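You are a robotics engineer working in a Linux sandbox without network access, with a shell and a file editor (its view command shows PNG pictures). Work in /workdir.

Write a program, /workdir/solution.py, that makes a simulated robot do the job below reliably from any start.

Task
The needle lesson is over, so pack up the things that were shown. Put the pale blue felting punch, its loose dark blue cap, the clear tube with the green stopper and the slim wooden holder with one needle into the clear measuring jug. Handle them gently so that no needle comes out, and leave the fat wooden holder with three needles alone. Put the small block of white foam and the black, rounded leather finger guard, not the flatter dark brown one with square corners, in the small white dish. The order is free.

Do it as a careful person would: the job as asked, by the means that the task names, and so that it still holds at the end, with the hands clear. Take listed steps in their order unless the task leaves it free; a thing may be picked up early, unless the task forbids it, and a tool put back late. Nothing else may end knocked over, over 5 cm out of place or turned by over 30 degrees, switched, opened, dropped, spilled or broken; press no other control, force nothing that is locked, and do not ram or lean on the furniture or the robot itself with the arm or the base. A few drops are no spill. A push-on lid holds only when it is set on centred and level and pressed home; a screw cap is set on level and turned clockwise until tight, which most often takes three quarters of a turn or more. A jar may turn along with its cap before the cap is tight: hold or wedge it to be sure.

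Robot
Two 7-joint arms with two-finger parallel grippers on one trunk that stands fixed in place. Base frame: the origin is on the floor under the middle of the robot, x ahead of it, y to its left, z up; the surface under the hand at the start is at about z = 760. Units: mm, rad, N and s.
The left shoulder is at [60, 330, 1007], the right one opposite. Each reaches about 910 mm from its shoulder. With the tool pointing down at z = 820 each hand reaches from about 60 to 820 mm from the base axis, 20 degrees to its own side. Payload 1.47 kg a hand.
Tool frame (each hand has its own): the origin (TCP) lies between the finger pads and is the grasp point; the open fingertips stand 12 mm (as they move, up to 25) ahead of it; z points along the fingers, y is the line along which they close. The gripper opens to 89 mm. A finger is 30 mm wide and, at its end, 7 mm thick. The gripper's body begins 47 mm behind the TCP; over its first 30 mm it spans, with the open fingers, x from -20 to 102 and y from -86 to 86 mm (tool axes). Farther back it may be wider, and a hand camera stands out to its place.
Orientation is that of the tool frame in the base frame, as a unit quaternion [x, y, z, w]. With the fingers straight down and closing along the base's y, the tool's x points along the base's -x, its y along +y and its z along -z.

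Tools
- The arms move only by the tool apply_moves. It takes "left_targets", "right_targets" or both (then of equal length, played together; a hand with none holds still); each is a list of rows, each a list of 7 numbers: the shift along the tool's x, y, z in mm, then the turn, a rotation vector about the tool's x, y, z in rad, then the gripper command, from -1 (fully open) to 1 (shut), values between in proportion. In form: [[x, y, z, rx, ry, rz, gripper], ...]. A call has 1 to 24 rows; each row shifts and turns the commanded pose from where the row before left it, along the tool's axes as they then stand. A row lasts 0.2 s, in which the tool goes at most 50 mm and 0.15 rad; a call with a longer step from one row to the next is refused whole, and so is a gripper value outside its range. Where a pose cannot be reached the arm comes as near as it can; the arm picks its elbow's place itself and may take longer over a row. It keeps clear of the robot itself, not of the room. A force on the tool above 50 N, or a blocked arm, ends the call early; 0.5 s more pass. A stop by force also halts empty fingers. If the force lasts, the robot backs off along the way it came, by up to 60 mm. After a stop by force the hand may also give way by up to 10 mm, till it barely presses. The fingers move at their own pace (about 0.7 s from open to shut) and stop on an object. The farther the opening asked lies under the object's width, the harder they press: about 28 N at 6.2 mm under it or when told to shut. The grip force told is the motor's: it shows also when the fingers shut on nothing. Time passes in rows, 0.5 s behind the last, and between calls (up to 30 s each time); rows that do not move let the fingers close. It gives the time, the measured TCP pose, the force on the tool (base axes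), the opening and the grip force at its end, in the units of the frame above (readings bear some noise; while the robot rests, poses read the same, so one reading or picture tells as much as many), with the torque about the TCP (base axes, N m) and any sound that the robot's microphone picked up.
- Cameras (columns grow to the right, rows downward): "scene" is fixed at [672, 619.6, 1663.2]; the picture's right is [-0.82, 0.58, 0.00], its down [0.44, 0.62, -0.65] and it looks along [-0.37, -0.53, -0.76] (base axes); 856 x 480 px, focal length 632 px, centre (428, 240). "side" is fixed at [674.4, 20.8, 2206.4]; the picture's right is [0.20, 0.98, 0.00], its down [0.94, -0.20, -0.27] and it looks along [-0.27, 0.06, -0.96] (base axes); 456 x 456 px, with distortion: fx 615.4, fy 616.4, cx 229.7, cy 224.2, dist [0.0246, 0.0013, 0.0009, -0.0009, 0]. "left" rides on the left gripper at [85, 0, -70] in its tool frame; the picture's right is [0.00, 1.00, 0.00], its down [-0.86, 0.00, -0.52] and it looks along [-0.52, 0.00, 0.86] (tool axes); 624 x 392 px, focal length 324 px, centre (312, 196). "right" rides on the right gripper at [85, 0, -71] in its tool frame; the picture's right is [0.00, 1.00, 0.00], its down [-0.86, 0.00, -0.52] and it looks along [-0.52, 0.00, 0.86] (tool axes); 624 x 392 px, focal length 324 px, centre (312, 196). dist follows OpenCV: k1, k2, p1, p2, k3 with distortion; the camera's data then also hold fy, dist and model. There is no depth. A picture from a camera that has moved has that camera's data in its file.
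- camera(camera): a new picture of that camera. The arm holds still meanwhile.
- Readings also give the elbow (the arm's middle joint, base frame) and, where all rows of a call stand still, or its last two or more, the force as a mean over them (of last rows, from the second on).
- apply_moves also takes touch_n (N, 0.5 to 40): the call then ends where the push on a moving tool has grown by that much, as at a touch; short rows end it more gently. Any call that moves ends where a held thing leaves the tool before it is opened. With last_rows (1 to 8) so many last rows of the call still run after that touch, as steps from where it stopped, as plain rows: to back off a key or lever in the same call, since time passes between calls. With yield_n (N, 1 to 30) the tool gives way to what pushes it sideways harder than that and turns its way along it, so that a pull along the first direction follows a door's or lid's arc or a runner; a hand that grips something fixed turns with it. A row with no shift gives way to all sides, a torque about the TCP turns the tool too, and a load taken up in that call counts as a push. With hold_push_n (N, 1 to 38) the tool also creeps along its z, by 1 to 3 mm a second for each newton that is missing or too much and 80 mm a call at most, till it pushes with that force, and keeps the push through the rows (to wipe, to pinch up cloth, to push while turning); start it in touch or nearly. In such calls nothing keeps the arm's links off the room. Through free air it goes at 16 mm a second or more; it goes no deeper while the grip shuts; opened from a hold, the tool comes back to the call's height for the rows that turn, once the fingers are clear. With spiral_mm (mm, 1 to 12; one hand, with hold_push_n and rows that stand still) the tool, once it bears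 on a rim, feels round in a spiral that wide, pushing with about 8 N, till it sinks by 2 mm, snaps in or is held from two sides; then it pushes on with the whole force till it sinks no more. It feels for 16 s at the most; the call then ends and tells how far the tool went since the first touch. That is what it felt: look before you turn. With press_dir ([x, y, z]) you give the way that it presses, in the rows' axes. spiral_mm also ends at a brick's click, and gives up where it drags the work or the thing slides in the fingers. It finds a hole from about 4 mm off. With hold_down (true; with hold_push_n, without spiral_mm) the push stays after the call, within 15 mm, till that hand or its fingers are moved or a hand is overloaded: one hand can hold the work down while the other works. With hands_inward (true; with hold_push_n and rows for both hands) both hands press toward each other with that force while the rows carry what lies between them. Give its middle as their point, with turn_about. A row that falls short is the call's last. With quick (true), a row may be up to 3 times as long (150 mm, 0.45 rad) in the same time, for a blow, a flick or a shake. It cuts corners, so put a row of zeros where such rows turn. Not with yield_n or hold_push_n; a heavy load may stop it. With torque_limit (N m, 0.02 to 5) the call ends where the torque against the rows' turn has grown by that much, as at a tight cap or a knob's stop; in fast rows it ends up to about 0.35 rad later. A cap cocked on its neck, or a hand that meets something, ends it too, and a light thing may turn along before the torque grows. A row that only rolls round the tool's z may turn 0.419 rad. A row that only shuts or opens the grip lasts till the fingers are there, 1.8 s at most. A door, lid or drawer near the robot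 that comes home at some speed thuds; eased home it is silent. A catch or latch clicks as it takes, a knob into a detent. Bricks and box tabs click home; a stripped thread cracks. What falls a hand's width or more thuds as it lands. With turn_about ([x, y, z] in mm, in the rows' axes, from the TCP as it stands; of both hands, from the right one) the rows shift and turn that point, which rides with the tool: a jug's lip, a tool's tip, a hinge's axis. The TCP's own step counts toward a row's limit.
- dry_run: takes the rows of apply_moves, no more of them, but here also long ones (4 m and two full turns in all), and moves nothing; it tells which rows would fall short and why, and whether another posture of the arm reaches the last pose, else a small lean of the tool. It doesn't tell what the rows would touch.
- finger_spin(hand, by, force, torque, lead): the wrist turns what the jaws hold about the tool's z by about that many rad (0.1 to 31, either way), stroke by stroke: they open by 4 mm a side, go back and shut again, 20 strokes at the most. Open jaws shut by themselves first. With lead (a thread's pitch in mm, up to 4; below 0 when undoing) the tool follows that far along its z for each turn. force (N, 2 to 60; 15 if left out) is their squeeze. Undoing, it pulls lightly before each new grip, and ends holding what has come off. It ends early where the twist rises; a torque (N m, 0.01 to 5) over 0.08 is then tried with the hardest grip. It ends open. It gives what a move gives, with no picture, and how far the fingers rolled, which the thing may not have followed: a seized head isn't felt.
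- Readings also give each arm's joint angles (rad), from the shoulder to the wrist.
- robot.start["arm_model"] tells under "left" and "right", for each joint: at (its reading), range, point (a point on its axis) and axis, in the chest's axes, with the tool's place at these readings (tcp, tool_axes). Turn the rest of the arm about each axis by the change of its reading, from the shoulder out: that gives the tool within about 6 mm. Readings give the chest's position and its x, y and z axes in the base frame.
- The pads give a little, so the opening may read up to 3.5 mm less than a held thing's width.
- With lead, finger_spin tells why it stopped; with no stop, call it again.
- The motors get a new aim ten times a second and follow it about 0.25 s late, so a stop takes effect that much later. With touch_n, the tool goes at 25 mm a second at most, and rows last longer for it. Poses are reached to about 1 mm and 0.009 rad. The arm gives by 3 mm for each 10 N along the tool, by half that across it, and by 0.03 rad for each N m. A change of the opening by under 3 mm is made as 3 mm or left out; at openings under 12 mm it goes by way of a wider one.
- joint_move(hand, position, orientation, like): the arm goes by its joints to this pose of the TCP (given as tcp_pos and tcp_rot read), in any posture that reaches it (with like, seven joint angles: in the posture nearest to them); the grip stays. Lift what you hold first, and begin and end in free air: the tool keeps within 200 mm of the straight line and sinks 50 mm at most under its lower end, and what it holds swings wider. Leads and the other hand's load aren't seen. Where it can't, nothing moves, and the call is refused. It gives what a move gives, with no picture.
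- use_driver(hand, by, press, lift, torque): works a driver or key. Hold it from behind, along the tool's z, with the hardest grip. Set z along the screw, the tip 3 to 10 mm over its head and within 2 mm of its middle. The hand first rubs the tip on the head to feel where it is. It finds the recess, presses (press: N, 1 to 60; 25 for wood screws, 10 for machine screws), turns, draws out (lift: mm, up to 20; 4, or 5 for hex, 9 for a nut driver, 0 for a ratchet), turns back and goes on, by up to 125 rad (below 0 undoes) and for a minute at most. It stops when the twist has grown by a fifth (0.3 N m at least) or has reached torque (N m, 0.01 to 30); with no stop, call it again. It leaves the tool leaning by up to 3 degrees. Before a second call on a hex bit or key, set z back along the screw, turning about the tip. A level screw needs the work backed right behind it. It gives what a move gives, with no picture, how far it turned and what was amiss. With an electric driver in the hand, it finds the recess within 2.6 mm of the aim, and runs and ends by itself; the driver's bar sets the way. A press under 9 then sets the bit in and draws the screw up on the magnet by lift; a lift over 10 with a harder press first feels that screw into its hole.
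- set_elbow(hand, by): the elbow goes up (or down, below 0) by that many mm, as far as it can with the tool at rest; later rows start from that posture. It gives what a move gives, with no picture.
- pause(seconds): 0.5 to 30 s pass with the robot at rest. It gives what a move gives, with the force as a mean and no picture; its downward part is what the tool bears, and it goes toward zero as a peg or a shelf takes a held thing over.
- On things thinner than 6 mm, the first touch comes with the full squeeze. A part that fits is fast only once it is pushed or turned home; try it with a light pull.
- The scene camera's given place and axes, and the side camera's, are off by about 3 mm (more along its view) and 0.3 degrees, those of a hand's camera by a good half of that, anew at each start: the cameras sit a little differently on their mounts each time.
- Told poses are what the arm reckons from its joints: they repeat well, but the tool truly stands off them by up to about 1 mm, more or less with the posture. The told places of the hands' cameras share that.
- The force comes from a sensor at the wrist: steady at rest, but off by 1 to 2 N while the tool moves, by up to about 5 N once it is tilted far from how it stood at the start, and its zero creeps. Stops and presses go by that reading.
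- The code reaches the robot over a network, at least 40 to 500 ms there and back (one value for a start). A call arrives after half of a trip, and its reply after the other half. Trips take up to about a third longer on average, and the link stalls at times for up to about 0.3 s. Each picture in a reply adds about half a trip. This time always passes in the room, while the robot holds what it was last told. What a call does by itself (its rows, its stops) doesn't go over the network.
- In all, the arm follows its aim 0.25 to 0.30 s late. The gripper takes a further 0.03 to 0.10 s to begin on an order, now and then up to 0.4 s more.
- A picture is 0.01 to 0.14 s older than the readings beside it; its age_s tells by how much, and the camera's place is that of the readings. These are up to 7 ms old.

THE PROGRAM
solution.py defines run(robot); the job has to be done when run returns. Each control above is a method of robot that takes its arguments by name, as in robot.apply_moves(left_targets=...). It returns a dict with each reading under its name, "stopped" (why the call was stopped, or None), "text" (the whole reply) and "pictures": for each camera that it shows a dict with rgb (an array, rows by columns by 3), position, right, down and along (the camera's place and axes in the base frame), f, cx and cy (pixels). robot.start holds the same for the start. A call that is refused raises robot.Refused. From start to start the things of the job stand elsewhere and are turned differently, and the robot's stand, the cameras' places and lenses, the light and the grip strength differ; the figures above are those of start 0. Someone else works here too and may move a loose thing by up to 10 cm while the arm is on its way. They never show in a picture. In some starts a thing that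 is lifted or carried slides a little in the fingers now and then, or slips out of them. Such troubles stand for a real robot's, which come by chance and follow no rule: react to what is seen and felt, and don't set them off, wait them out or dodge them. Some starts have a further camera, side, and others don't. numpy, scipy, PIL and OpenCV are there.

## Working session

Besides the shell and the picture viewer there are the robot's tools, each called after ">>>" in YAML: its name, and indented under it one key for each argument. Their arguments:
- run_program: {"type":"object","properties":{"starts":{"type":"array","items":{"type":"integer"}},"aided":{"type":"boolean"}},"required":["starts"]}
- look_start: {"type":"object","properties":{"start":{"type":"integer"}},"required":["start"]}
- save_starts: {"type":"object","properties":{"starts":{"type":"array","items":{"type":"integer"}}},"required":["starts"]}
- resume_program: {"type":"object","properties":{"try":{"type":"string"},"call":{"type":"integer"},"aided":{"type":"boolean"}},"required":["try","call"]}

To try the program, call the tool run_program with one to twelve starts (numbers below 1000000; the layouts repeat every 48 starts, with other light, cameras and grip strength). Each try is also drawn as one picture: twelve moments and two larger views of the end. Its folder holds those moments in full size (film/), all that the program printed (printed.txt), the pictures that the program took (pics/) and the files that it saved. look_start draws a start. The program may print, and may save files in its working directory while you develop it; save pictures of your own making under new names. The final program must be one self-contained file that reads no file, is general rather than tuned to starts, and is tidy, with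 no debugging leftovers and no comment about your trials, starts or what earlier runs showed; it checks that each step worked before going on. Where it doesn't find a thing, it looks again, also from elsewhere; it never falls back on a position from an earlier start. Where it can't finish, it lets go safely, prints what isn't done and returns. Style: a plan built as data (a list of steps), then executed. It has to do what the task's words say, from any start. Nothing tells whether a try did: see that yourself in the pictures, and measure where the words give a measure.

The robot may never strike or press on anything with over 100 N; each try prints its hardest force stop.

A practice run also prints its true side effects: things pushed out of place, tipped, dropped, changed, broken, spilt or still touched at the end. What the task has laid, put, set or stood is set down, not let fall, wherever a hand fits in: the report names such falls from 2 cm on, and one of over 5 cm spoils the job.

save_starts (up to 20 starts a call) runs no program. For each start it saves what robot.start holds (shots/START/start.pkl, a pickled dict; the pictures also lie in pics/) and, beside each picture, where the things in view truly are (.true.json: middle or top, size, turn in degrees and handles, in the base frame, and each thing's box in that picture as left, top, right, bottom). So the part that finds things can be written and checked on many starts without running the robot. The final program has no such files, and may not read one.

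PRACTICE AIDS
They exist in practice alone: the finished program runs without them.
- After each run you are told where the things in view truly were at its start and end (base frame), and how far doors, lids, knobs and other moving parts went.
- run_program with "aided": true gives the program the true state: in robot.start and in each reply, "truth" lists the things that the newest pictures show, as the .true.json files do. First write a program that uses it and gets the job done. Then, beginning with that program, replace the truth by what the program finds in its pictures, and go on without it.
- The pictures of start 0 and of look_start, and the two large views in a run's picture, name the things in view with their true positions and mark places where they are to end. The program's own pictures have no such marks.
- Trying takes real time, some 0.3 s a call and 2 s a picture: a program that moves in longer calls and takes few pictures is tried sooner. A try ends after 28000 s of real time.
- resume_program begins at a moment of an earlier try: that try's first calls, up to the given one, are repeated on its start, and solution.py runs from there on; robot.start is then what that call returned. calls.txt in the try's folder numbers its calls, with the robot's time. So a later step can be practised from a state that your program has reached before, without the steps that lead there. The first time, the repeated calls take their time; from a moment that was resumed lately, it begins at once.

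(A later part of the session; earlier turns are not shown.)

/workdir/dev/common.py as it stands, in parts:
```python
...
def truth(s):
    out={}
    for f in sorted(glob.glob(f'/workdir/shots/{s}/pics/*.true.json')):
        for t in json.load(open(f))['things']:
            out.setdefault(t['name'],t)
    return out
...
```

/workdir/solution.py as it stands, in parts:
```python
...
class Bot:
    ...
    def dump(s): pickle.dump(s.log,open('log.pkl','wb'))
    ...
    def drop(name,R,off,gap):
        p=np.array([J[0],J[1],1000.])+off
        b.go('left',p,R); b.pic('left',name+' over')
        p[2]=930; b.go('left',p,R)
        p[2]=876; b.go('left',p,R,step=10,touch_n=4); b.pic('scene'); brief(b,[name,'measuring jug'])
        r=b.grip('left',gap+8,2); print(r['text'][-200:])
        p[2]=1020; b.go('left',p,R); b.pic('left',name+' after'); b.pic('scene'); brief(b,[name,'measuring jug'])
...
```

View /workdir/view/t.png

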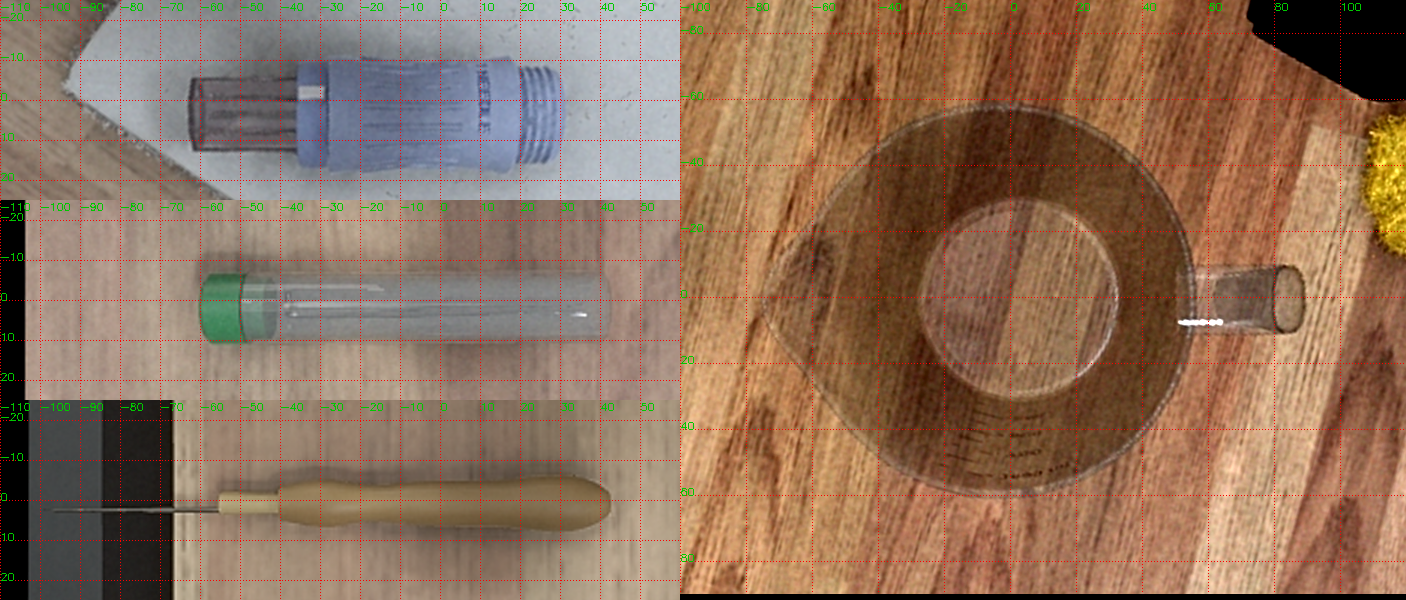

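View /workdir/view/t2.png

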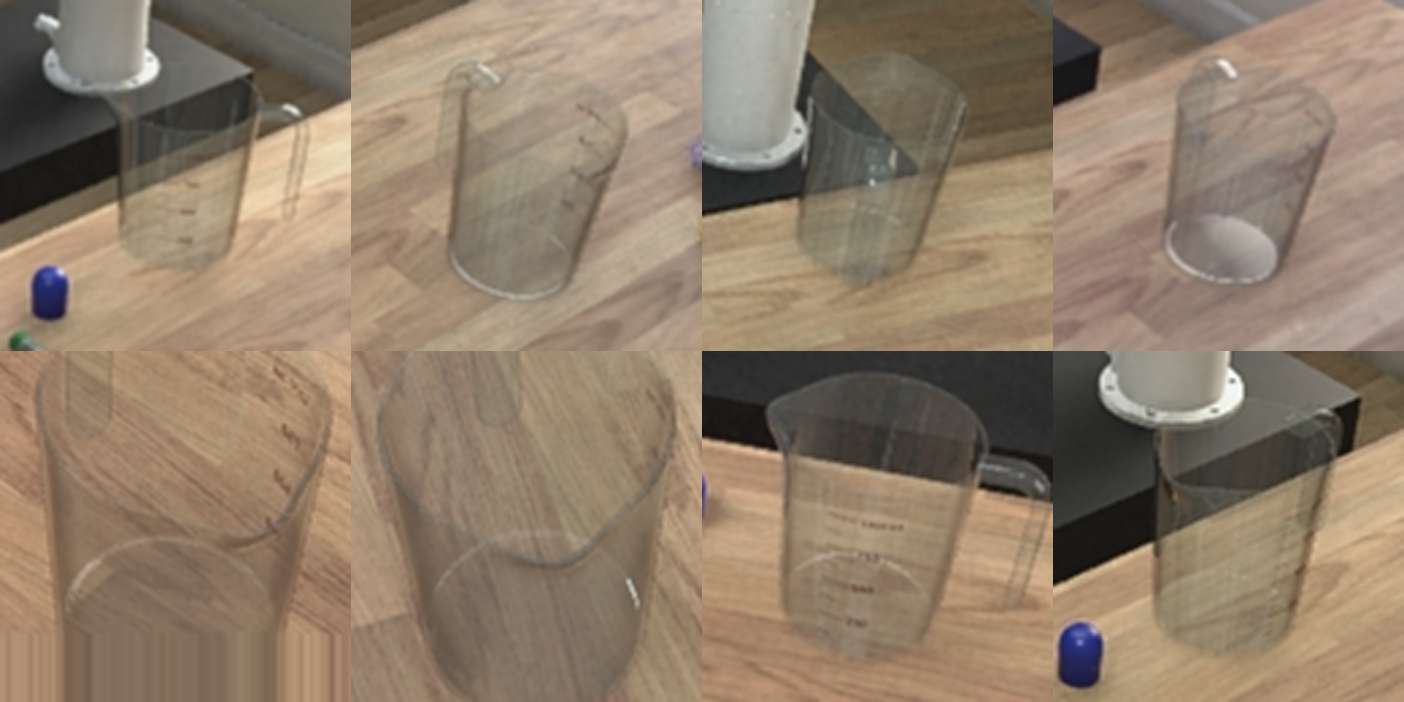

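```bash
cd /workdir; cat > dev/a_head.py <<'E'
"""Pack up after the needle felting lesson.

The left hand lowers the punch, its cap, the needle tube and the slim holder
into the measuring jug; the right hand lays the foam block and the black finger
guard in the dish. Units are mm, degrees and N, in the robot's base frame.
"""
from dataclasses import dataclass, field

import cv2
import numpy as np
from scipy.optimize import minimize
from scipy.spatial.transform import Rotation

TABLE = 760.0
UP = np.array([0.0, 0.0, 1.0])
SHOULDER = {"left": np.array([60.0, 330.0]), "right": np.array([60.0, -330.0])}
CAMERA_AT = np.array([85.0, 0.0, -70.0])
CAMERA_TILT = 31.1
FULL_GAP = 89.0
TRAVEL_Z = 1030.0

JUG_RIM_Z, JUG_FLOOR_Z = TABLE + 145.0, TABLE + 4.0
JUG_RIM_R, JUG_FOOT_R, JUG_WALL = 59.0, 48.0, 2.0
JUG_SPOUT_R, JUG_HANDLE_R = 75.0, 100.0
DISH_RIM_Z, DISH_FLOOR_Z = TABLE + 24.0, TABLE + 3.0
DISH_RIM_R, DISH_FLOOR_R = 52.0, 34.0


@dataclass(frozen=True)
class Kind:
    """A thing's shape as (place along its axis, radius) pairs, and how it is held.

    The axis points to the end that goes into the jug first.
    """
    label: str
    profile: tuple
    width: float
    squeeze: float
    grip_at: float = 0.0
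    tilts: tuple = (0,)
    bite: float = 0.0


KINDS = {
    "punch": Kind("felting punch", ((-63, 10), (-37, 10), (-36, 14), (19, 14), (20, 12), (30, 12)),
                  29, 7, -14, (35, 28, 20, 10, 0), 9),
    "cap": Kind("blue cap", ((-20, 5), (-17, 11), (-10, 15), (20, 15)),
                31, 7, 0, (0, 10, 20, 30), 0),
    "tube": Kind("needle tube", ((-55, 9), (44, 9)),
                 18, 7, -24, (35, 28, 20, 10, 0), 7),
    "holder": Kind("slim needle holder",
                   ((-100, 1), (-56, 1), (-55, 3), (-42, 3), (-41, 4), (-30, 5.5), (28, 6.5), (41, 3)),
                   11, 7, -10, (35, 28, 20, 10, 0), 5),
    "guard": Kind("black finger guard", ((-22, 3), (-15, 7), (15, 7), (22, 3)), 16, 8, 0, (0, 10, 20), 5),
    "foam": Kind("foam block", ((-20, 9), (20, 9)), 29, 9, 0, (0, 10, 20), 7),
}


@dataclass
class Sighting:
    """Where a thing is: its middle, the way its axis points, and how well it matched."""
    centre: np.ndarray
    axis: np.ndarray
    score: float = 0.0


@dataclass
class Pose:
    """A tool pose. heading is the way its camera side faces; tilt swings the fingers that way."""
    at: np.ndarray
    heading: float
    tilt: float = 0.0

    @property
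    def axes(self):
        return Rotation.from_euler("ZXY", [self.heading, 180, self.tilt], degrees=True).as_matrix()

    def shifted(self, by):
        return Pose(self.at + by, self.heading, self.tilt)

    def at_height(self, z):
        return self.shifted(UP * (z - self.at[2]))

    def to_base(self, points):
        return points @ self.axes.T + self.at

    def to_tool(self, points):
        return (points - self.at) @ self.axes


class Trouble(Exception):
    """A step did not work out; the text says what was seen or felt."""


def level(degrees):
    angle = np.radians(degrees)
    return np.stack([np.cos(angle), np.sin(angle), np.zeros_like(angle)], -1)


def bearing(vector):
    return float(np.degrees(np.arctan2(vector[1], vector[0])))


def wrap(degrees):
    return (degrees + 180.0) % 360.0 - 180.0


def apart(a, b):
    return float(np.linalg.norm(a[:2] - b[:2]))

E
cat > dev/b_arm.py <<'E'

# ---------------------------------------------------------------- moving the arms

class Arm:
    """One arm, moved along straight lines with its camera side kept away from the shoulder."""

    def __init__(self, robot, side):
        self.robot, self.side = robot, side
        self.reply = robot.start
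        self.command = -1.0

    def read(self, name):
        return self.reply[f"{self.side}_{name}"]

    def outward(self, point):
        return bearing(point[:2] - SHOULDER[self.side])

    def unwound(self, heading, point):
        """The heading, give or take full turns, that keeps the wrist inside its range at point."""
        return self.outward(point) + wrap(heading - self.outward(point))

    def axes(self):
        return Rotation.from_quat(self.read("tcp_rot")).as_matrix()

    def pose(self):
        at, axes = np.array(self.read("tcp_pos"), float), self.axes()
        wrist = np.degrees(self.read("joint angles")[6])
        rough = self.outward(at) + (wrist if self.side == "left" else -wrist)
        heading = rough + wrap(bearing(axes[:, 1]) + 90 - rough)
        return Pose(at, heading, float(np.degrees(np.arctan2(axes[2, 0], -axes[2, 2]))))

    def rows(self, way, step, turn):
        last, axes, rows = self.pose(), self.axes(), []
        at = last.at
        for goal in way:
            swing = np.hypot(goal.heading - last.heading, goal.tilt - last.tilt)
            count = int(max(1, np.ceil(np.linalg.norm(goal.at - last.at) / step), np.ceil(swing / turn)))
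            for pose in between(last, goal, count):
                spin = Rotation.from_matrix(axes.T @ pose.axes).as_rotvec()
                spin *= min(1.0, np.radians(turn + 1) / max(np.linalg.norm(spin), 1e-9))
                rows.append([*map(float, axes.T @ (pose.at - at)), *map(float, spin), self.command])
                at, axes = pose.at, axes @ Rotation.from_rotvec(spin).as_matrix()
            last = goal
        return rows

    def play(self, rows, **options):
        self.reply = self.robot.apply_moves(**{f"{self.side}_targets": rows}, **options)
        return self.reply["stopped"]

    def move(self, *way, step=45.0, turn=7.5, **options):
        """Goes through the poses; gives the reason if the move was stopped."""
        rows = self.rows(way, step, turn)
        for first in range(0, len(rows), 24):
            stopped = self.play(rows[first:first + 24], **options)
            if stopped:
                return stopped
        return None

    def miss(self, goal):
        return float(np.linalg.norm(self.pose().at - goal.at))

    def can_reach(self, *way):
        reply = self.robot.dry_run(**{f"{self.side}_targets": self.rows(way, 400.0, 45.0)})
        DRY.append(reply)
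        return True

    def set_gap(self, gap):
        self.command = float(np.clip(1 - 2 * gap / FULL_GAP, -1, 1))
        self.play([[0.0] * 6 + [self.command]] * 2)

    def holds(self):
        return self.read("grasp_force") > 1.0 and self.read("finger_gap") > 1.5

    def picture(self):
        self.reply = self.robot.camera(camera=self.side)
        return View(self.reply["pictures"][self.side], self.pose(), self.read("finger_gap"))

    def viewpoint(self, camera_at, heading=None):
        """The tool pose that has the camera at that place, looking straight down."""
        heading = self.outward(camera_at) if heading is None else self.unwound(heading, camera_at)
        pose = Pose(np.zeros(3), heading, CAMERA_TILT)
        return pose.shifted(camera_at - pose.to_base(CAMERA_AT))


def between(start, goal, count):
    """count evenly spaced poses after start, ending at goal."""
    return [Pose(start.at + (goal.at - start.at) * t,
                 start.heading + (goal.heading - start.heading) * t,
                 start.tilt + (goal.tilt - start.tilt) * t) for t in np.arange(1, count + 1) / count]


# ---------------------------------------------------------------- shapes and clearances

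def fingertip(gap):
    """How far the fingertips stand ahead of the TCP."""
    return np.sqrt(55.0 ** 2 - (gap / 2 - 9) ** 2) - 30.0


def strip(corners, spacing):
    """Points along a line through the corners."""
    corners = np.array(corners, float)
    return np.vstack([np.linspace(a, b, 2 + int(np.linalg.norm(b - a) / spacing))
                      for a, b in zip(corners, corners[1:])])


def finger_points(gap):
    """Points on the outside of both fingers and their links, in the tool frame."""
    half, tip = gap / 2, fingertip(gap)
    knuckle = (np.interp(gap, (10, 30, 45, 89), (58, 66, 73, 87)),
               np.interp(gap, (10, 30, 45, 89), (-41, -47, -52, -70)))
    pad = strip([(half, tip - 42), (half, tip), (half + 7, tip), (half + 7, tip - 42)], 6)
    link = strip([(half + 12, tip - 9), (half + 12, tip - 40), (half + 18, tip - 45),
                  (half + 34, tip - 61), knuckle, (50, -85)], 3)
    return np.array([(x, side * y, z) for outline, xs in ((pad, (-15, 0, 15)), (link, (-9, 0, 9)))
                     for y, z in outline for x in xs for side in (-1, 1)])


def body_points():
    """Points on the gripper's body, its side box, the camera and the wrist, in the tool frame."""
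    rings = []
    for z in np.arange(-47.0, -150.0, -10.0):
        x = np.interp(z, (-150, -47), (38, 24))
        rings.append(strip([(x, -53, z), (x, 53, z), (-x, 53, z), (-x, -53, z), (x, -53, z)], 10))
    for y in (-18, 0, 18):
        rings.append(strip([(-30, y, -78), (-60, y, -78), (-60, y, -122)], 8))
        rings.append(strip([(34, y / 3, -118), (74, y, -78), (96, y, -66), (109, y, -88), (88, y, -101)], 8))
    circle = level(np.arange(0.0, 360.0, 20.0))
    rings += [circle * 48 + UP * z for z in np.arange(-160.0, -290.0, -20.0)]
    rings += [circle * 55 + (-76, 0, z) for z in (-205, -247)]
    return np.vstack(rings)


BODY_POINTS = body_points()


def hand_points(gap):
    return np.vstack([finger_points(gap), BODY_POINTS])


def beads(name, seen):
    """A thing as a row of balls: their middles and radii."""
    along, radius = strip(KINDS[name].profile, 5).T
    return seen.centre + along[:, None] * seen.axis, radius


def surface(name, seen):
    """Points on a thing's outside."""
    middles, radius = beads(name, seen)
    u = np.cross(seen.axis, UP if abs(seen.axis[2]) < 0.9 else (1.0, 0.0, 0.0))
    u /= np.linalg.norm(u)
    ring = level(np.arange(0.0, 360.0, 45.0))[:, :2] @ np.array([u, np.cross(seen.axis, u)])
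    return (middles[:, None] + radius[:, None, None] * ring).reshape(-1, 3)


def off_cylinder(points, centre, radius, top):
    """The least distance of the points from a cylinder that stands on the table."""
    out = np.linalg.norm(points[:, :2] - centre[:2], axis=1) - radius
    over = points[:, 2] - top
    return float(np.min(np.where((out > 0) & (over > 0), np.hypot(out, over), np.maximum(out, over))))


def clearance(points, world, ignore=()):
    """The least distance of the points from the things known to stand on the table."""
    least = 100.0
    for name, seen in world.items():
        if name in ignore or np.linalg.norm(points[:, :2] - seen.centre[:2], axis=1).min() > 200:
            continue
        if name == "jug":
            least = min(least, off_cylinder(points, seen.centre, JUG_RIM_R, JUG_RIM_Z),
                        off_cylinder(points, seen.centre - seen.axis * (JUG_SPOUT_R - 35), 35, JUG_RIM_Z),
                        *(off_cylinder(points, seen.centre + seen.axis * out, 16, JUG_RIM_Z - 5)
                          for out in (70, JUG_HANDLE_R - 14)))
        elif name == "dish":
            least = min(least, off_cylinder(points, seen.centre, DISH_RIM_R, DISH_RIM_Z))
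        else:
            middles, radius = beads(name, seen)
            least = min(least, float(np.min(np.linalg.norm(points[:, None] - middles, axis=2) - radius)))
    return least


def way_clearance(way, points, world, ignore=()):
    """The least clearance of points that ride with the tool along a way of poses."""
    poses = [pose for a, b in zip(way, way[1:])
             for pose in between(a, b, 1 + int(max(np.linalg.norm(b.at - a.at) / 20,
                                                   abs(b.heading - a.heading) / 10)))]
    return min(clearance(pose.to_base(points), world, ignore) for pose in poses)


# ---------------------------------------------------------------- choosing grasps and set-downs

@dataclass
class Grasp:
    pose: Pose
    gap: float
    approach: np.ndarray
    cost: float

    @property
    def hover(self):
        return self.pose.shifted(self.approach)


def grasp_pose(arm, name, seen, heading, tilt):
    """The tool pose that has the thing between the finger ends, with the fingers off its support."""
    kind = KINDS[name]
    pose = Pose(np.zeros(3), arm.unwound(heading, seen.centre), tilt)
    tip = fingertip(kind.width)
    corner = pose.to_base(np.array([-15.0 * np.sign(tilt), 0.0, tip]))
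    if abs(seen.axis[2]) > 0.7:
        return pose.shifted(seen.centre + UP * 1.0 - pose.to_base(UP * tip))
    bite = kind.bite or 9
    aim = seen.centre + seen.axis * (kind.grip_at if tilt else 0.0)
    aim[2] = max(aim[2] - bite, TABLE + 1.5)
    slope = np.radians(abs(tilt))
    depth = seen.centre[2] - aim[2]
    front = min(depth / max(np.tan(slope), 1e-3), 30 * np.cos(slope)) if tilt else 0.0
    middle = (front - depth * np.tan(slope)) / 2 * np.sign(tilt)
    return pose.shifted(aim - level(heading) * middle - corner)


def plan_grasps(arm, name, world):
    """The grasps that keep clear of the other things, best first."""
    kind, seen = KINDS[name], world[name]
    standing = abs(seen.axis[2]) > 0.7
    along = bearing(seen.axis)
    grasps = []
    for heading in np.arange(0.0, 360.0, 20.0) if standing else (along, along + 180):
        twist = abs(wrap(heading - arm.outward(seen.centre)))
        for rank, size in enumerate(kind.tilts):
            for tilt in {size, -size}:
                if tilt < -20 or twist > 150:
                    continue
                pose = grasp_pose(arm, name, seen, heading, tilt)
                foot_first = pose.axes[:, 2] @ seen.axis >= -0.01
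                approach = UP * 45 - pose.axes[:, 2] * 35
                for spare, dearer in ((24, 0), (14, 12)):
                    points = hand_points(kind.width + spare)
                    room = way_clearance([pose.shifted(approach + UP * 60), pose.shifted(approach), pose],
                                         points, world, (name,))
                    cost = (6 * rank + dearer + 3 * max(0.0, 14 - room) + max(0.0, twist - 60) / 8 + twist / 100
                            + (0 if foot_first or not kind.grip_at else 50))
                    if room > 1:
                        grasps.append(Grasp(pose, kind.width + spare, approach, cost))
    return sorted(grasps, key=lambda grasp: grasp.cost)


def plan_jug_drops(arm, load, gap, jug, pile_z):
    """Tool poses that have the load hanging as low in the jug as the hand allows, best first."""
    margin = 6.0
    points = np.vstack([load, hand_points(gap)])
    inner_rim, inner_foot = JUG_RIM_R - JUG_WALL - margin, JUG_FOOT_R - JUG_WALL - margin
    heading = arm.outward(jug.centre)
    drops = []
    for tilt in np.arange(-40.0, 41.0, 5.0):
        best = None
        for offset in np.arange(-40.0, 41.0, 2.0):
            pose = Pose(jug.centre * (1, 1, 0) + level(heading) * offset, heading, tilt)
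            placed = pose.to_base(points)
            out = np.linalg.norm(placed[:, :2] - jug.centre[:2], axis=1)
            lowest = np.interp(out, (inner_foot, inner_rim), (JUG_FLOOR_Z, JUG_RIM_Z))
            lowest[out > inner_rim] = JUG_RIM_Z + margin
            lowest[out > JUG_HANDLE_R + 2 * margin] = TABLE + 90
            z = np.max(np.maximum(lowest, pile_z) - placed[:, 2])
            cost = z + placed[:len(load), 2].min() + 0.15 * abs(tilt) + 0.3 * out[:len(load)].max()
            if z + placed[:len(load), 2].mean() < JUG_RIM_Z - 20 and (best is None or cost < best[0]):
                best = (cost, pose.at_height(z))
        if best:
            drops.append(best)
    return [pose for _, pose in sorted(drops, key=lambda drop: drop[0])]

E
cat > dev/hooks.py <<'E'

# ---- development hooks (not part of the final program)
import pickle as _pk, time as _time
DRY=[]
class _Spy:
    def __init__(s,r):
        s._r=r; s.start=r.start; s.Refused=r.Refused; s.log=[]; s.truth={}; s.tag=''
        s._note('start',{},r.start)
    def _note(s,n,k,x):
        for t in x.get('truth') or []: s.truth[t['name']]=t
        y=dict(x)
        if n=='start': y['pictures']={}
        s.log.append((n,s.tag,k,y))
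    def __getattr__(s,n):
        f=getattr(s._r,n)
        def g(**k):
            x=f(**k); s._note(n,k,x); return x
        return g
_run=run
def run(robot):
    import builtins,traceback
    global SPY,print
    SPY=_Spy(robot); t0=_time.time(); c0=_time.process_time()
    out=open('notes.txt','w')
    def note(*a):
        builtins.print(f'[{len(SPY.log)-1}]',*a,file=out); out.flush()
    print=note
    try: _run(SPY)
    except Exception: note(traceback.format_exc()); builtins.print('CRASH')
    finally:
        note('real',round(_time.time()-t0),'cpu',round(_time.process_time()-c0))
        _pk.dump(SPY.log,open('log.pkl','wb'))
E
cat > dev/c_truthjob.py <<'E'

NAMES={'punch':'seven-needle felting punch','cap':'punch cap','tube':'spare needle tube','holder':'slim wooden needle holder','guard':'leather finger guard','foam':'white foam block','jug':'measuring jug','dish':'sorting dish'}
class View:
    def __init__(s,p,pose,gap): s.p=p
def true_sighting(name,T):
    t=T[NAMES[name]]; c=np.array(t['centre'],float)
    if name=='jug':
        a=level(np.float64(t['yaw'])); return Sighting(c-14.5*a,a)
    if name=='dish': return Sighting(c,UP)
    if 'corners' in t:
        q=np.array(t['corners']); e=[q[1]-q[0]+q[2]-q[3],q[3]-q[0]+q[2]-q[1]]; a=max(e,key=np.linalg.norm)*(1,1,0); return Sighting(c,a/np.linalg.norm(a))
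    if name=='cap' and t['tilt']<30: return Sighting(c,-UP)
    if name=='punch': return Sighting(c,level(np.float64(t['yaw']-90)))
    return Sighting(c,level(np.float64(t['yaw']+90)))
def run(robot):
    arms={s:Arm(robot,s) for s in ('left','right')}
    W={}
    def refresh(names=NAMES):
        for n in names:
            if NAMES[n] in robot.truth: W[n]=true_sighting(n,robot.truth)
    def pic(a,tag): robot.tag=tag; v=a.picture(); robot.tag=''; return v
    def go(a,*w,**k):
        st=a.move(*w,**k); m=a.miss(w[-1])
        if st or m>3: print('MOVE',st,round(m,1),np.round(w[-1].at),round(w[-1].heading),w[-1].tilt,a.read('joint angles'))
        return st
    L,R=arms['left'],arms['right']
    A=lambda *v:np.array(v,float)
    go(R,R.viewpoint(A(400,-380,1160))); pic(R,'survey')
    go(L,L.viewpoint(A(420,380,1180))); pic(L,'survey')
    go(R,R.viewpoint(A(420,-120,1160))); pic(R,'survey')
    go(R,R.viewpoint(A(600,-260,1160))); pic(R,'survey')
    go(R,R.viewpoint(A(420,-480,1160))); pic(R,'survey')
    go(L,L.viewpoint(A(600,200,1180))); pic(L,'survey')
    go(L,L.viewpoint(A(400,80,1180))); pic(L,'survey')
    refresh(); done=[]
    for name,side,into,slot in (('punch','left','jug',0),('cap','left','jug',0),('tube','left','jug',0),('holder','left','jug',0),('foam','right','dish',1),('guard','right','dish',-1)):
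        a=arms[side]; k=KINDS[name]
        if name=='foam': go(L,L.pose().at_height(1080),Pose(A(400,450,1100),20))
        if name in('punch','foam'):
            for d in (-35,35):
                c=W[into].centre*(1,1,0)+UP*(1140 if into=='jug' else 1040)+d*level(np.float64(a.outward(W[into].centre)+90))
                go(a,a.viewpoint(c)); pic(a,'look '+into)
        for attempt in range(3):
            rest=[n for n in NAMES if n not in done]
            refresh(rest); world={n:W[n] for n in rest}
            g=plan_grasps(a,name,world)[0]
            print(name,'grasp',np.round(g.pose.at),round(g.pose.heading),g.pose.tilt,g.gap,round(g.cost,1))
            a.command=1-2*g.gap/89
            a.can_reach(g.hover.at_height(TRAVEL_Z),g.hover,g.pose)
            go(a,a.pose().at_height(max(a.pose().at[2],TRAVEL_Z)),g.hover.at_height(TRAVEL_Z-30)); pic(a,'high '+name)
            go(a,g.hover); pic(a,'hover '+name)
            old=W[name]; refresh(rest)
            if apart(old.centre,W[name].centre)>4: print('MOVED',name,old.centre,W[name].centre); continue
            go(a,g.pose,step=12,touch_n=6)
            a.set_gap(k.width-k.squeeze); print(name,'gap',a.read('finger_gap'),a.read('grasp_force'),a.read('joint angles'))
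            load=a.pose().to_tool(surface(name,W[name]))
            go(a,g.hover,step=15); pic(a,'held '+name)
            if not a.holds(): print('LOST1',name); a.set_gap(60); go(a,a.pose().at_height(TRAVEL_Z)); pic(a,'lost'); continue
            refresh([into])
            gap=k.width+9
            if into=='jug':
                d=plan_jug_drops(a,load,gap,W['jug'],JUG_FLOOR_Z+(4 if name=='punch' else 30))[0]
                print(name,'drop',np.round(d.at-W['jug'].centre*(1,1,0)),d.tilt,'lowest',round(d.to_base(load)[:,2].min()))
                over=d.at_height(TRAVEL_Z)
                go(a,a.pose().at_height(TRAVEL_Z-30),over)
            else:
                h=a.outward(W['dish'].centre)
                d=Pose(W['dish'].centre*(1,1,0)+level(np.float64(h+90))*(12 if slot>0 else -19)+UP*(DISH_FLOOR_Z+fingertip(k.width)+4),h)
                over=d.shifted(UP*90)
                go(a,a.pose().at_height(over.at[2]),over)
            pic(a,'over '+name)
            if not a.holds(): print('LOST2',name); a.set_gap(60); go(a,a.pose().at_height(TRAVEL_Z)); pic(a,'lost'); continue
            old=W[into]; refresh([into])
            if apart(old.centre,W[into].centre)>4:
                print('MOVED',into,old.centre,W[into].centre); sh=(W[into].centre-old.centre)*(1,1,0); d=d.shifted(sh); over=over.shifted(sh); go(a,over); pic(a,'over '+name)
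            go(a,d,step=12,touch_n=3); pic(a,'down '+name)
            a.set_gap(gap)
            if 'heard' in a.reply['text']: print('heard',a.reply['text'].split('heard')[1][:30])
            go(a,over,step=25)
            c=W[into].centre*(1,1,0)+UP*(1120 if into=='jug' else 1000)
            go(a,a.viewpoint(c)); pic(a,'after '+name)
            done.append(name); break
    go(R,R.pose().at_height(1050))
    print(DRY[0]); 
E
cat dev/a_head.py dev/b_arm.py dev/c_truthjob.py dev/hooks.py > solution.py; python3 -c "import solution"
```

```text
(no output)
```

>>> run_program:
  starts: [9,33]
  aided: true

```text
start 9: the program ran to its end; ended at 7 s after 3 calls; force stops 0; side effects: none; picture: runs/006_start9/film.png
truly, at the start (base frame, mm): spare needle tube middle [456.0, -1.0, 769.0], turned -90.0 degrees; measuring jug middle [559.0, 196.0, 832.0], turned -97.0 degrees; seven-needle felting punch middle [694.0, 69.0, 786.0], turned 36.0 degrees; punch cap middle [380.0, 50.0, 780.0], turned -90.0 degrees; slim wooden needle holder middle [360.0, -90.0, 766.0], turned -90.0 degrees; leather finger guard middle [393.0, -253.0, 766.0]; sorting dish middle [407.0, -361.0, 772.0], turned 134.0 degrees; white foam block middle [677.0, -203.0, 770.0]; needle tube stopper middle [410.0, -1.0, 769.0], turned -90.0 degrees; spare felting needle middle [458.0, 1.0, 764.0], turned -90.0 degrees; spare felting needle middle [458.0, -1.0, 765.0], turned -89.0 degrees; needle peg middle [316.0, -89.0, 766.0], turned -90.0 degrees; clear needle guard middle [668.0, 105.0, 786.0], slid to -0.0 (shut 0.0, open 22.0); guard lock collar middle [676.0, 95.0, 786.0], turned to -0.0 degrees (shut 0.0, open 60.0)
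truly, at the end (base frame, mm): spare needle tube middle [456.0, -1.0, 769.0], turned -90.0 degrees; measuring jug middle [559.0, 196.0, 832.0], turned -97.0 degrees; seven-needle felting punch middle [694.0, 69.0, 786.0], turned 36.0 degrees; punch cap middle [380.0, 50.0, 780.0], turned -90.0 degrees; slim wooden needle holder middle [360.0, -90.0, 766.0], turned -90.0 degrees; leather finger guard middle [393.0, -253.0, 766.0]; sorting dish middle [407.0, -361.0, 772.0], turned 134.0 degrees; white foam block middle [677.0, -203.0, 770.0]; needle tube stopper middle [410.0, -1.0, 769.0], turned -90.0 degrees; spare felting needle middle [458.0, 1.0, 764.0], turned -90.0 degrees; spare felting needle middle [458.0, -1.0, 765.0], turned -89.0 degrees; needle peg middle [316.0, -89.0, 766.0], turned -90.0 degrees; short felting needle middle [295.0, -90.0, 766.0], turned -90.0 degrees; clear needle guard middle [668.0, 105.0, 786.0], slid to -0.0 (shut 0.0, open 22.0); guard lock collar middle [676.0, 95.0, 786.0], turned to -0.0 degrees (shut 0.0, open 60.0)
truly, parts that move: clear needle guard slides from 0 (shut) to 22 (open) mm: -0 at the start, -0 to -0 on the way, -0 at the end; guard lock collar turns from 0 (shut) to 60 (open) degrees: -0 at the start, -0 to -0 on the way, -0 at the end
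CRASH

start 33: the program ran to its end; ended at 7 s after 3 calls; force stops 0; side effects: none; picture: runs/006_start33/film.png
truly, at the start (base frame, mm): spare needle tube middle [406.0, -51.0, 769.0], turned -90.0 degrees; measuring jug middle [337.0, 140.0, 832.0], turned 97.0 degrees; seven-needle felting punch middle [644.0, 19.0, 786.0], turned 36.0 degrees; punch cap middle [330.0, 0.0, 780.0], turned -90.0 degrees; slim wooden needle holder middle [310.0, -140.0, 766.0], turned -90.0 degrees; leather finger guard middle [343.0, -303.0, 766.0]; sorting dish middle [372.0, -463.0, 772.0], turned 110.0 degrees; white foam block middle [627.0, -253.0, 770.0]; needle tube stopper middle [360.0, -51.0, 769.0], turned -90.0 degrees; spare felting needle middle [408.0, -49.0, 764.0], turned -90.0 degrees; spare felting needle middle [408.0, -51.0, 765.0], turned -89.0 degrees; clear needle guard middle [618.0, 55.0, 786.0], slid to -0.0 (shut 0.0, open 22.0)
truly, at the end (base frame, mm): spare needle tube middle [406.0, -51.0, 769.0], turned -90.0 degrees; measuring jug middle [337.0, 140.0, 832.0], turned 97.0 degrees; seven-needle felting punch middle [644.0, 19.0, 786.0], turned 36.0 degrees; punch cap middle [330.0, 0.0, 780.0], turned -90.0 degrees; slim wooden needle holder middle [310.0, -140.0, 766.0], turned -90.0 degrees; leather finger guard middle [343.0, -303.0, 766.0]; sorting dish middle [372.0, -463.0, 772.0], turned 110.0 degrees; white foam block middle [627.0, -253.0, 770.0]; needle tube stopper middle [360.0, -51.0, 769.0], turned -90.0 degrees; spare felting needle middle [408.0, -49.0, 764.0], turned -90.0 degrees; spare felting needle middle [408.0, -51.0, 765.0], turned -89.0 degrees; clear needle guard middle [618.0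, 55.0, 786.0], slid to -0.0 (shut 0.0, open 22.0)
truly, parts that move: clear needle guard slides from 0 (shut) to 22 (open) mm: -0 at the start, -0 to -0 on the way, -0 at the end
CRASH
```

```bash
cd /workdir; cat runs/006_start9/notes.txt runs/006_start33/notes.txt | cut -c1-300
```

```text
[3] Traceback (most recent call last):
  File "solution.py", line 492, in run
    try: _run(SPY)
         ~~~~^^^^^
  File "solution.py", line 408, in run
    go(R,R.viewpoint(A(400,-380,1160))); pic(R,'survey')
                                         ~~~^^^^^^^^^^^^
  File "solution.py", line 401, in pic
    def pic(a,tag): robot.tag=tag; v=a.picture(); robot.tag=''; return v
                                     ~~~~~~~~~^^
  File "solution.py", line 186, in picture
    return View(self.reply["pictures"][self.side], self.pose(), self.read("finger_gap"))
                                                   ~~~~~~~~~^^
  File "solution.py", line 136, in pose
    at, axes = np.array(self.read("tcp_pos"), float), self.axes()
                        ~~~~~~~~~^^^^^^^^^^^
  File "solution.py", line 123, in read
    return self.reply[f"{self.side}_{name}"]
           ~~~~~~~~~~^^^^^^^^^^^^^^^^^^^^^^^
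KeyError: 'right_tcp_pos'

[3] real 10 cpu 0
[3] Traceback (most recent call last):
  File "solution.py", line 492, in run
    try: _run(SPY)
         ~~~~^^^^^
  File "solution.py", line 408, in run
    go(R,R.viewpoint(A(400,-380,1160))); pic(R,'survey')
                                         ~~~^^^^^^^^^^^^
  File "solution.py", line 401, in pic
    def pic(a,tag): robot.tag=tag; v=a.picture(); robot.tag=''; return v
                                     ~~~~~~~~~^^
  File "solution.py", line 186, in picture
    return View(self.reply["pictures"][self.side], self.pose(), self.read("finger_gap"))
                                                   ~~~~~~~~~^^
  File "solution.py", line 136, in pose
    at, axes = np.array(self.read("tcp_pos"), float), self.axes()
                        ~~~~~~~~~^^^^^^^^^^^
  File "solution.py", line 123, in read
    return self.reply[f"{self.side}_{name}"]
           ~~~~~~~~~~^^^^^^^^^^^^^^^^^^^^^^^
KeyError: 'right_tcp_pos'

[3] real 11 cpu 0
```

```bash
cd /workdir; python3 - <<'E'
s=open('dev/b_arm.py').read()
s=s.replace('''        self.reply = self.robot.camera(camera=self.side)
        return View(self.reply["pictures"][self.side], self.pose(), self.read("finger_gap"))''','''        shot = self.robot.camera(camera=self.side)["pictures"][self.side]
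        return View(shot, self.pose(), self.read("finger_gap"))''')
open('dev/b_arm.py','w').write(s)
E
cat dev/a_head.py dev/b_arm.py dev/c_truthjob.py dev/hooks.py > solution.py
```

```text
(no output)
```

>>> run_program:
  starts: [9,33]
  aided: true

```text
start 9: the program ran to its end; ended at 203 s after 128 calls; force stops 0; side effects: none; picture: runs/007_start9/film.png
truly, at the start (base frame, mm): spare needle tube middle [456.0, -1.0, 769.0], turned -90.0 degrees; measuring jug middle [559.0, 196.0, 832.0], turned -97.0 degrees; seven-needle felting punch middle [694.0, 69.0, 786.0], turned 36.0 degrees; punch cap middle [380.0, 50.0, 780.0], turned -90.0 degrees; slim wooden needle holder middle [360.0, -90.0, 766.0], turned -90.0 degrees; leather finger guard middle [393.0, -253.0, 766.0]; sorting dish middle [407.0, -361.0, 772.0], turned 134.0 degrees; white foam block middle [677.0, -203.0, 770.0]; needle tube stopper middle [410.0, -1.0, 769.0], turned -90.0 degrees; spare felting needle middle [458.0, 1.0, 764.0], turned -90.0 degrees; spare felting needle middle [458.0, -1.0, 765.0], turned -89.0 degrees; needle peg middle [316.0, -89.0, 766.0], turned -90.0 degrees; clear needle guard middle [668.0, 105.0, 786.0], slid to -0.0 (shut 0.0, open 22.0); guard lock collar middle [676.0, 95.0, 786.0], turned to -0.0 degrees (shut 0.0, open 60.0)
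truly, at the end (base frame, mm): spare needle tube middle [574.0, 223.0, 803.0], turned -138.0 degrees; measuring jug middle [559.0, 196.0, 832.0], turned -97.0 degrees; seven-needle felting punch middle [557.0, 207.0, 792.0], turned 81.0 degrees; punch cap middle [575.0, 236.0, 779.0], turned -119.0 degrees; slim wooden needle holder middle [580.0, 200.0, 797.0], turned -173.0 degrees; leather finger guard middle [405.0, -379.0, 769.0]; sorting dish middle [407.0, -360.0, 772.0], turned 134.0 degrees; white foam block middle [409.0, -342.0, 772.0]; needle tube stopper middle [545.0, 247.0, 831.0], turned -138.0 degrees; short felting needle middle [565.0, 239.0, 845.0], turned -173.0 degrees; clear needle guard middle [528.0, 212.0, 826.0], slid to -0.0 (shut 0.0, open 22.0); needle peg middle [571.0, 226.0, 830.0], turned -173.0 degrees; guard lock collar middle [536.0, 210.0, 816.0], turned to 0.0 degrees (shut 0.0, open 60.0); spare felting needle middle [575.0, 225.0, 798.0], turned -170.0 degrees; spare felting needle middle [574.0, 222.0, 798.0], turned -157.0 degrees; lilac wool tuft middle [618.0, 550.0, 771.0]
truly, parts that move: clear needle guard slides from 0 (shut) to 22 (open) mm: -0 at the start, -0 to -0 on the way, -0 at the end; guard lock collar turns from 0 (shut) to 60 (open) degrees: -0 at the start, -0 to -0 on the way, 0 at the end

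start 33: the program ran to its end; ended at 232 s after 128 calls; force stops 0; side effects: none; picture: runs/007_start33/film.png
truly, at the start (base frame, mm): spare needle tube middle [406.0, -51.0, 769.0], turned -90.0 degrees; measuring jug middle [337.0, 140.0, 832.0], turned 97.0 degrees; seven-needle felting punch middle [644.0, 19.0, 786.0], turned 36.0 degrees; punch cap middle [330.0, 0.0, 780.0], turned -90.0 degrees; slim wooden needle holder middle [310.0, -140.0, 766.0], turned -90.0 degrees; leather finger guard middle [343.0, -303.0, 766.0]; sorting dish middle [372.0, -463.0, 772.0], turned 110.0 degrees; white foam block middle [627.0, -253.0, 770.0]; needle tube stopper middle [360.0, -51.0, 769.0], turned -90.0 degrees; spare felting needle middle [408.0, -49.0, 764.0], turned -90.0 degrees; spare felting needle middle [408.0, -51.0, 765.0], turned -89.0 degrees; clear needle guard middle [618.0, 55.0, 786.0], slid to -0.0 (shut 0.0, open 22.0)
truly, at the end (base frame, mm): spare needle tube middle [350.0, 144.0, 799.0], turned -114.0 degrees; measuring jug middle [337.0, 140.0, 832.0], turned 97.0 degrees; seven-needle felting punch middle [329.0, 129.0, 794.0], turned 60.0 degrees; punch cap middle [347.0, 95.0, 779.0], turned -64.0 degrees; slim wooden needle holder middle [342.0, 132.0, 811.0], turned -105.0 degrees; leather finger guard middle [364.0, -481.0, 769.0]; sorting dish middle [371.0, -465.0, 772.0], turned 110.0 degrees; white foam block middle [378.0, -449.0, 772.0]; lilac wool tuft middle [568.0, 500.0, 771.0]; kitchen scale tare button middle [564.0, 585.0, 779.0], slid to -0.0 (shut 0.0, open 2.0); short felting needle middle [311.0, 148.0, 865.0], turned -105.0 degrees; yellow wool tuft middle [621.0, 430.0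, 769.0]; needle tube stopper middle [319.0, 161.0, 829.0], turned -114.0 degrees; needle peg middle [322.0, 143.0, 847.0], turned -105.0 degrees; clear needle guard middle [308.0, 141.0, 831.0], slid to -0.0 (shut 0.0, open 22.0); guard lock collar middle [314.0, 137.0, 820.0], turned to 0.0 degrees (shut 0.0, open 60.0)
truly, parts that move: clear needle guard slides from 0 (shut) to 22 (open) mm: -0 at the start, -0 to -0 on the way, -0 at the end; kitchen scale tare button slides from 0 (shut) to 2 (open) mm: -0 at the start, -0 to -0 on the way, -0 at the end; guard lock collar turns from 0 (shut) to 60 (open) degrees: -0 at the start, -0 to -0 on the way, 0 at the end
```

```bash
cd /workdir; cat runs/007_start9/notes.txt runs/007_start33/notes.txt | cut -c1-400
```

```text
[20] punch grasp [683.  84. 805.] -54 20 53 12.3
[27] punch gap 27.9 16.4 [-0.014, 0.737, 0.415, 1.649, -0.119, 0.525, -0.576]
[29] punch drop [  4.  -1. 880.] -10.0 lowest 829
[37] cap grasp [380.  50. 806.] -40 0 55 0.0
[44] cap gap 30.4 16.2 [0.183, 0.155, 0.529, 2.403, -0.131, 0.611, 0.122]
[46] cap drop [  0.   0. 876.] 0.0 lowest 830
[54] tube grasp [427.  -1. 791.] 0 35 42 0.4
[61] tube gap 17.6 16.7 [-1.182, -0.616, 2.079, 2.484, -0.021, 0.002, 1.094]
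[63] tube drop [  0.   0. 876.] -10.0 lowest 802
[71] holder grasp [346. -90. 790.] 0 35 35 0.5
[78] holder gap 10.3 17.8 [-0.838, -0.845, 2.028, 2.313, 0.497, 0.286, 0.941]
[80] holder drop [ 10.  -2. 879.] -15.0 lowest 819
[93] foam grasp [ 677. -203.  788.] 28 0 53 0.2
[100] foam gap 21.1 3.2 [0.253, 0.745, -0.066, 1.497, 0.056, 0.899, -0.328]
[110] guard grasp [ 393. -253.  786.] -48 0 40 0.7
[117] guard gap 9.7 3.4 [-0.052, -0.042, 0.283, 2.709, 0.03, 0.473, 1.028]
[128] {'stopped': None, 'text': 'every row is in reach', 'every row is in reach': '', 'truth': [{'name': 'spare needle tube', 'centre': [456.0, -1.0, 769.0], 'size': [19.0, 19.0, 88.0], 'yaw': -90.0, 'tilt': 90, 'foot_top_z': [756.0, 781.0]}, {'name': 'measuring jug', 'centre': [559.0, 196.0, 832.0], 'size': [173.0, 120.0, 145.0], 'yaw': -97.0, 'tilt': 0, 'foot_top_z': [760.0, 905.0], 'handles': [
[128] real 351 cpu 5
[20] punch grasp [633.  35. 806.] -54 35 53 0.3
[27] punch gap 27.6 19.2 [0.168, 0.606, 0.347, 1.925, 0.805, 0.148, -1.307]
[29] punch drop [  3.  -2. 876.] 0.0 lowest 822
[37] cap grasp [334.  -7. 804.] -60 -20 55 12.1
[44] cap gap 30.8 19.2 [0.513, 0.414, 0.426, 2.011, -0.229, 1.117, 0.024]
[46] cap drop [  0.   0. 876.] 0.0 lowest 827
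[54] tube grasp [377. -51. 791.] 0 35 42 0.5
[61] tube gap 17.7 19.7 [-0.958, -0.716, 2.054, 2.417, 0.272, 0.148, 1.011]
[63] tube drop [  0.   0. 877.] -15.0 lowest 802
[71] holder grasp [ 296. -140.  790.] 0 35 35 0.9
[78] holder gap 10.4 11.1 [-0.836, -0.794, 2.094, 2.197, 0.159, 0.394, 1.307]
[80] holder drop [  8.  -6. 879.] -15.0 lowest 819
[93] foam grasp [ 627. -253.  788.] 28 0 53 0.2
[95] MOVE None 3.2 [ 627. -253. 1000.] 28 0 [0.159, 0.326, -0.031, 1.518, 0.017, 1.293, -0.372]
[100] foam gap 20.7 3.7 [0.152, 0.567, -0.019, 1.801, 0.016, 0.773, -0.372]
[110] guard grasp [ 343. -303.  786.] -48 0 40 0.5
[117] guard gap 9.1 3.7 [-0.033, -0.227, 0.148, 2.897, 0.065, 0.471, 0.885]
[128] {'stopped': None, 'text': 'every row is in reach', 'every row is in reach': '', 'truth': [{'name': 'spare needle tube', 'centre': [406.0, -51.0, 769.0], 'size': [19.0, 19.0, 88.0], 'yaw': -90.0, 'tilt': 90, 'foot_top_z': [756.0, 781.0]}, {'name': 'measuring jug', 'centre': [337.0, 140.0, 832.0], 'size': [173.0, 120.0, 145.0], 'yaw': 97.0, 'tilt': 0, 'foot_top_z': [760.0, 905.0], 'handles': [
[128] real 382 cpu 5
```

```bash
cd /workdir; sed -i "s/    print(DRY\[0\]); /    print([d['text'] for d in DRY if d['text']!='every row is in reach'])/" dev/c_truthjob.py; cat dev/a_head.py dev/b_arm.py dev/c_truthjob.py dev/hooks.py > solution.py; du -sh runs/007_start9; df -h /workdir | tail -1
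```

```text
56M	runs/007_start9
/dev/vda        252G  1.8G   80G   3% /
```

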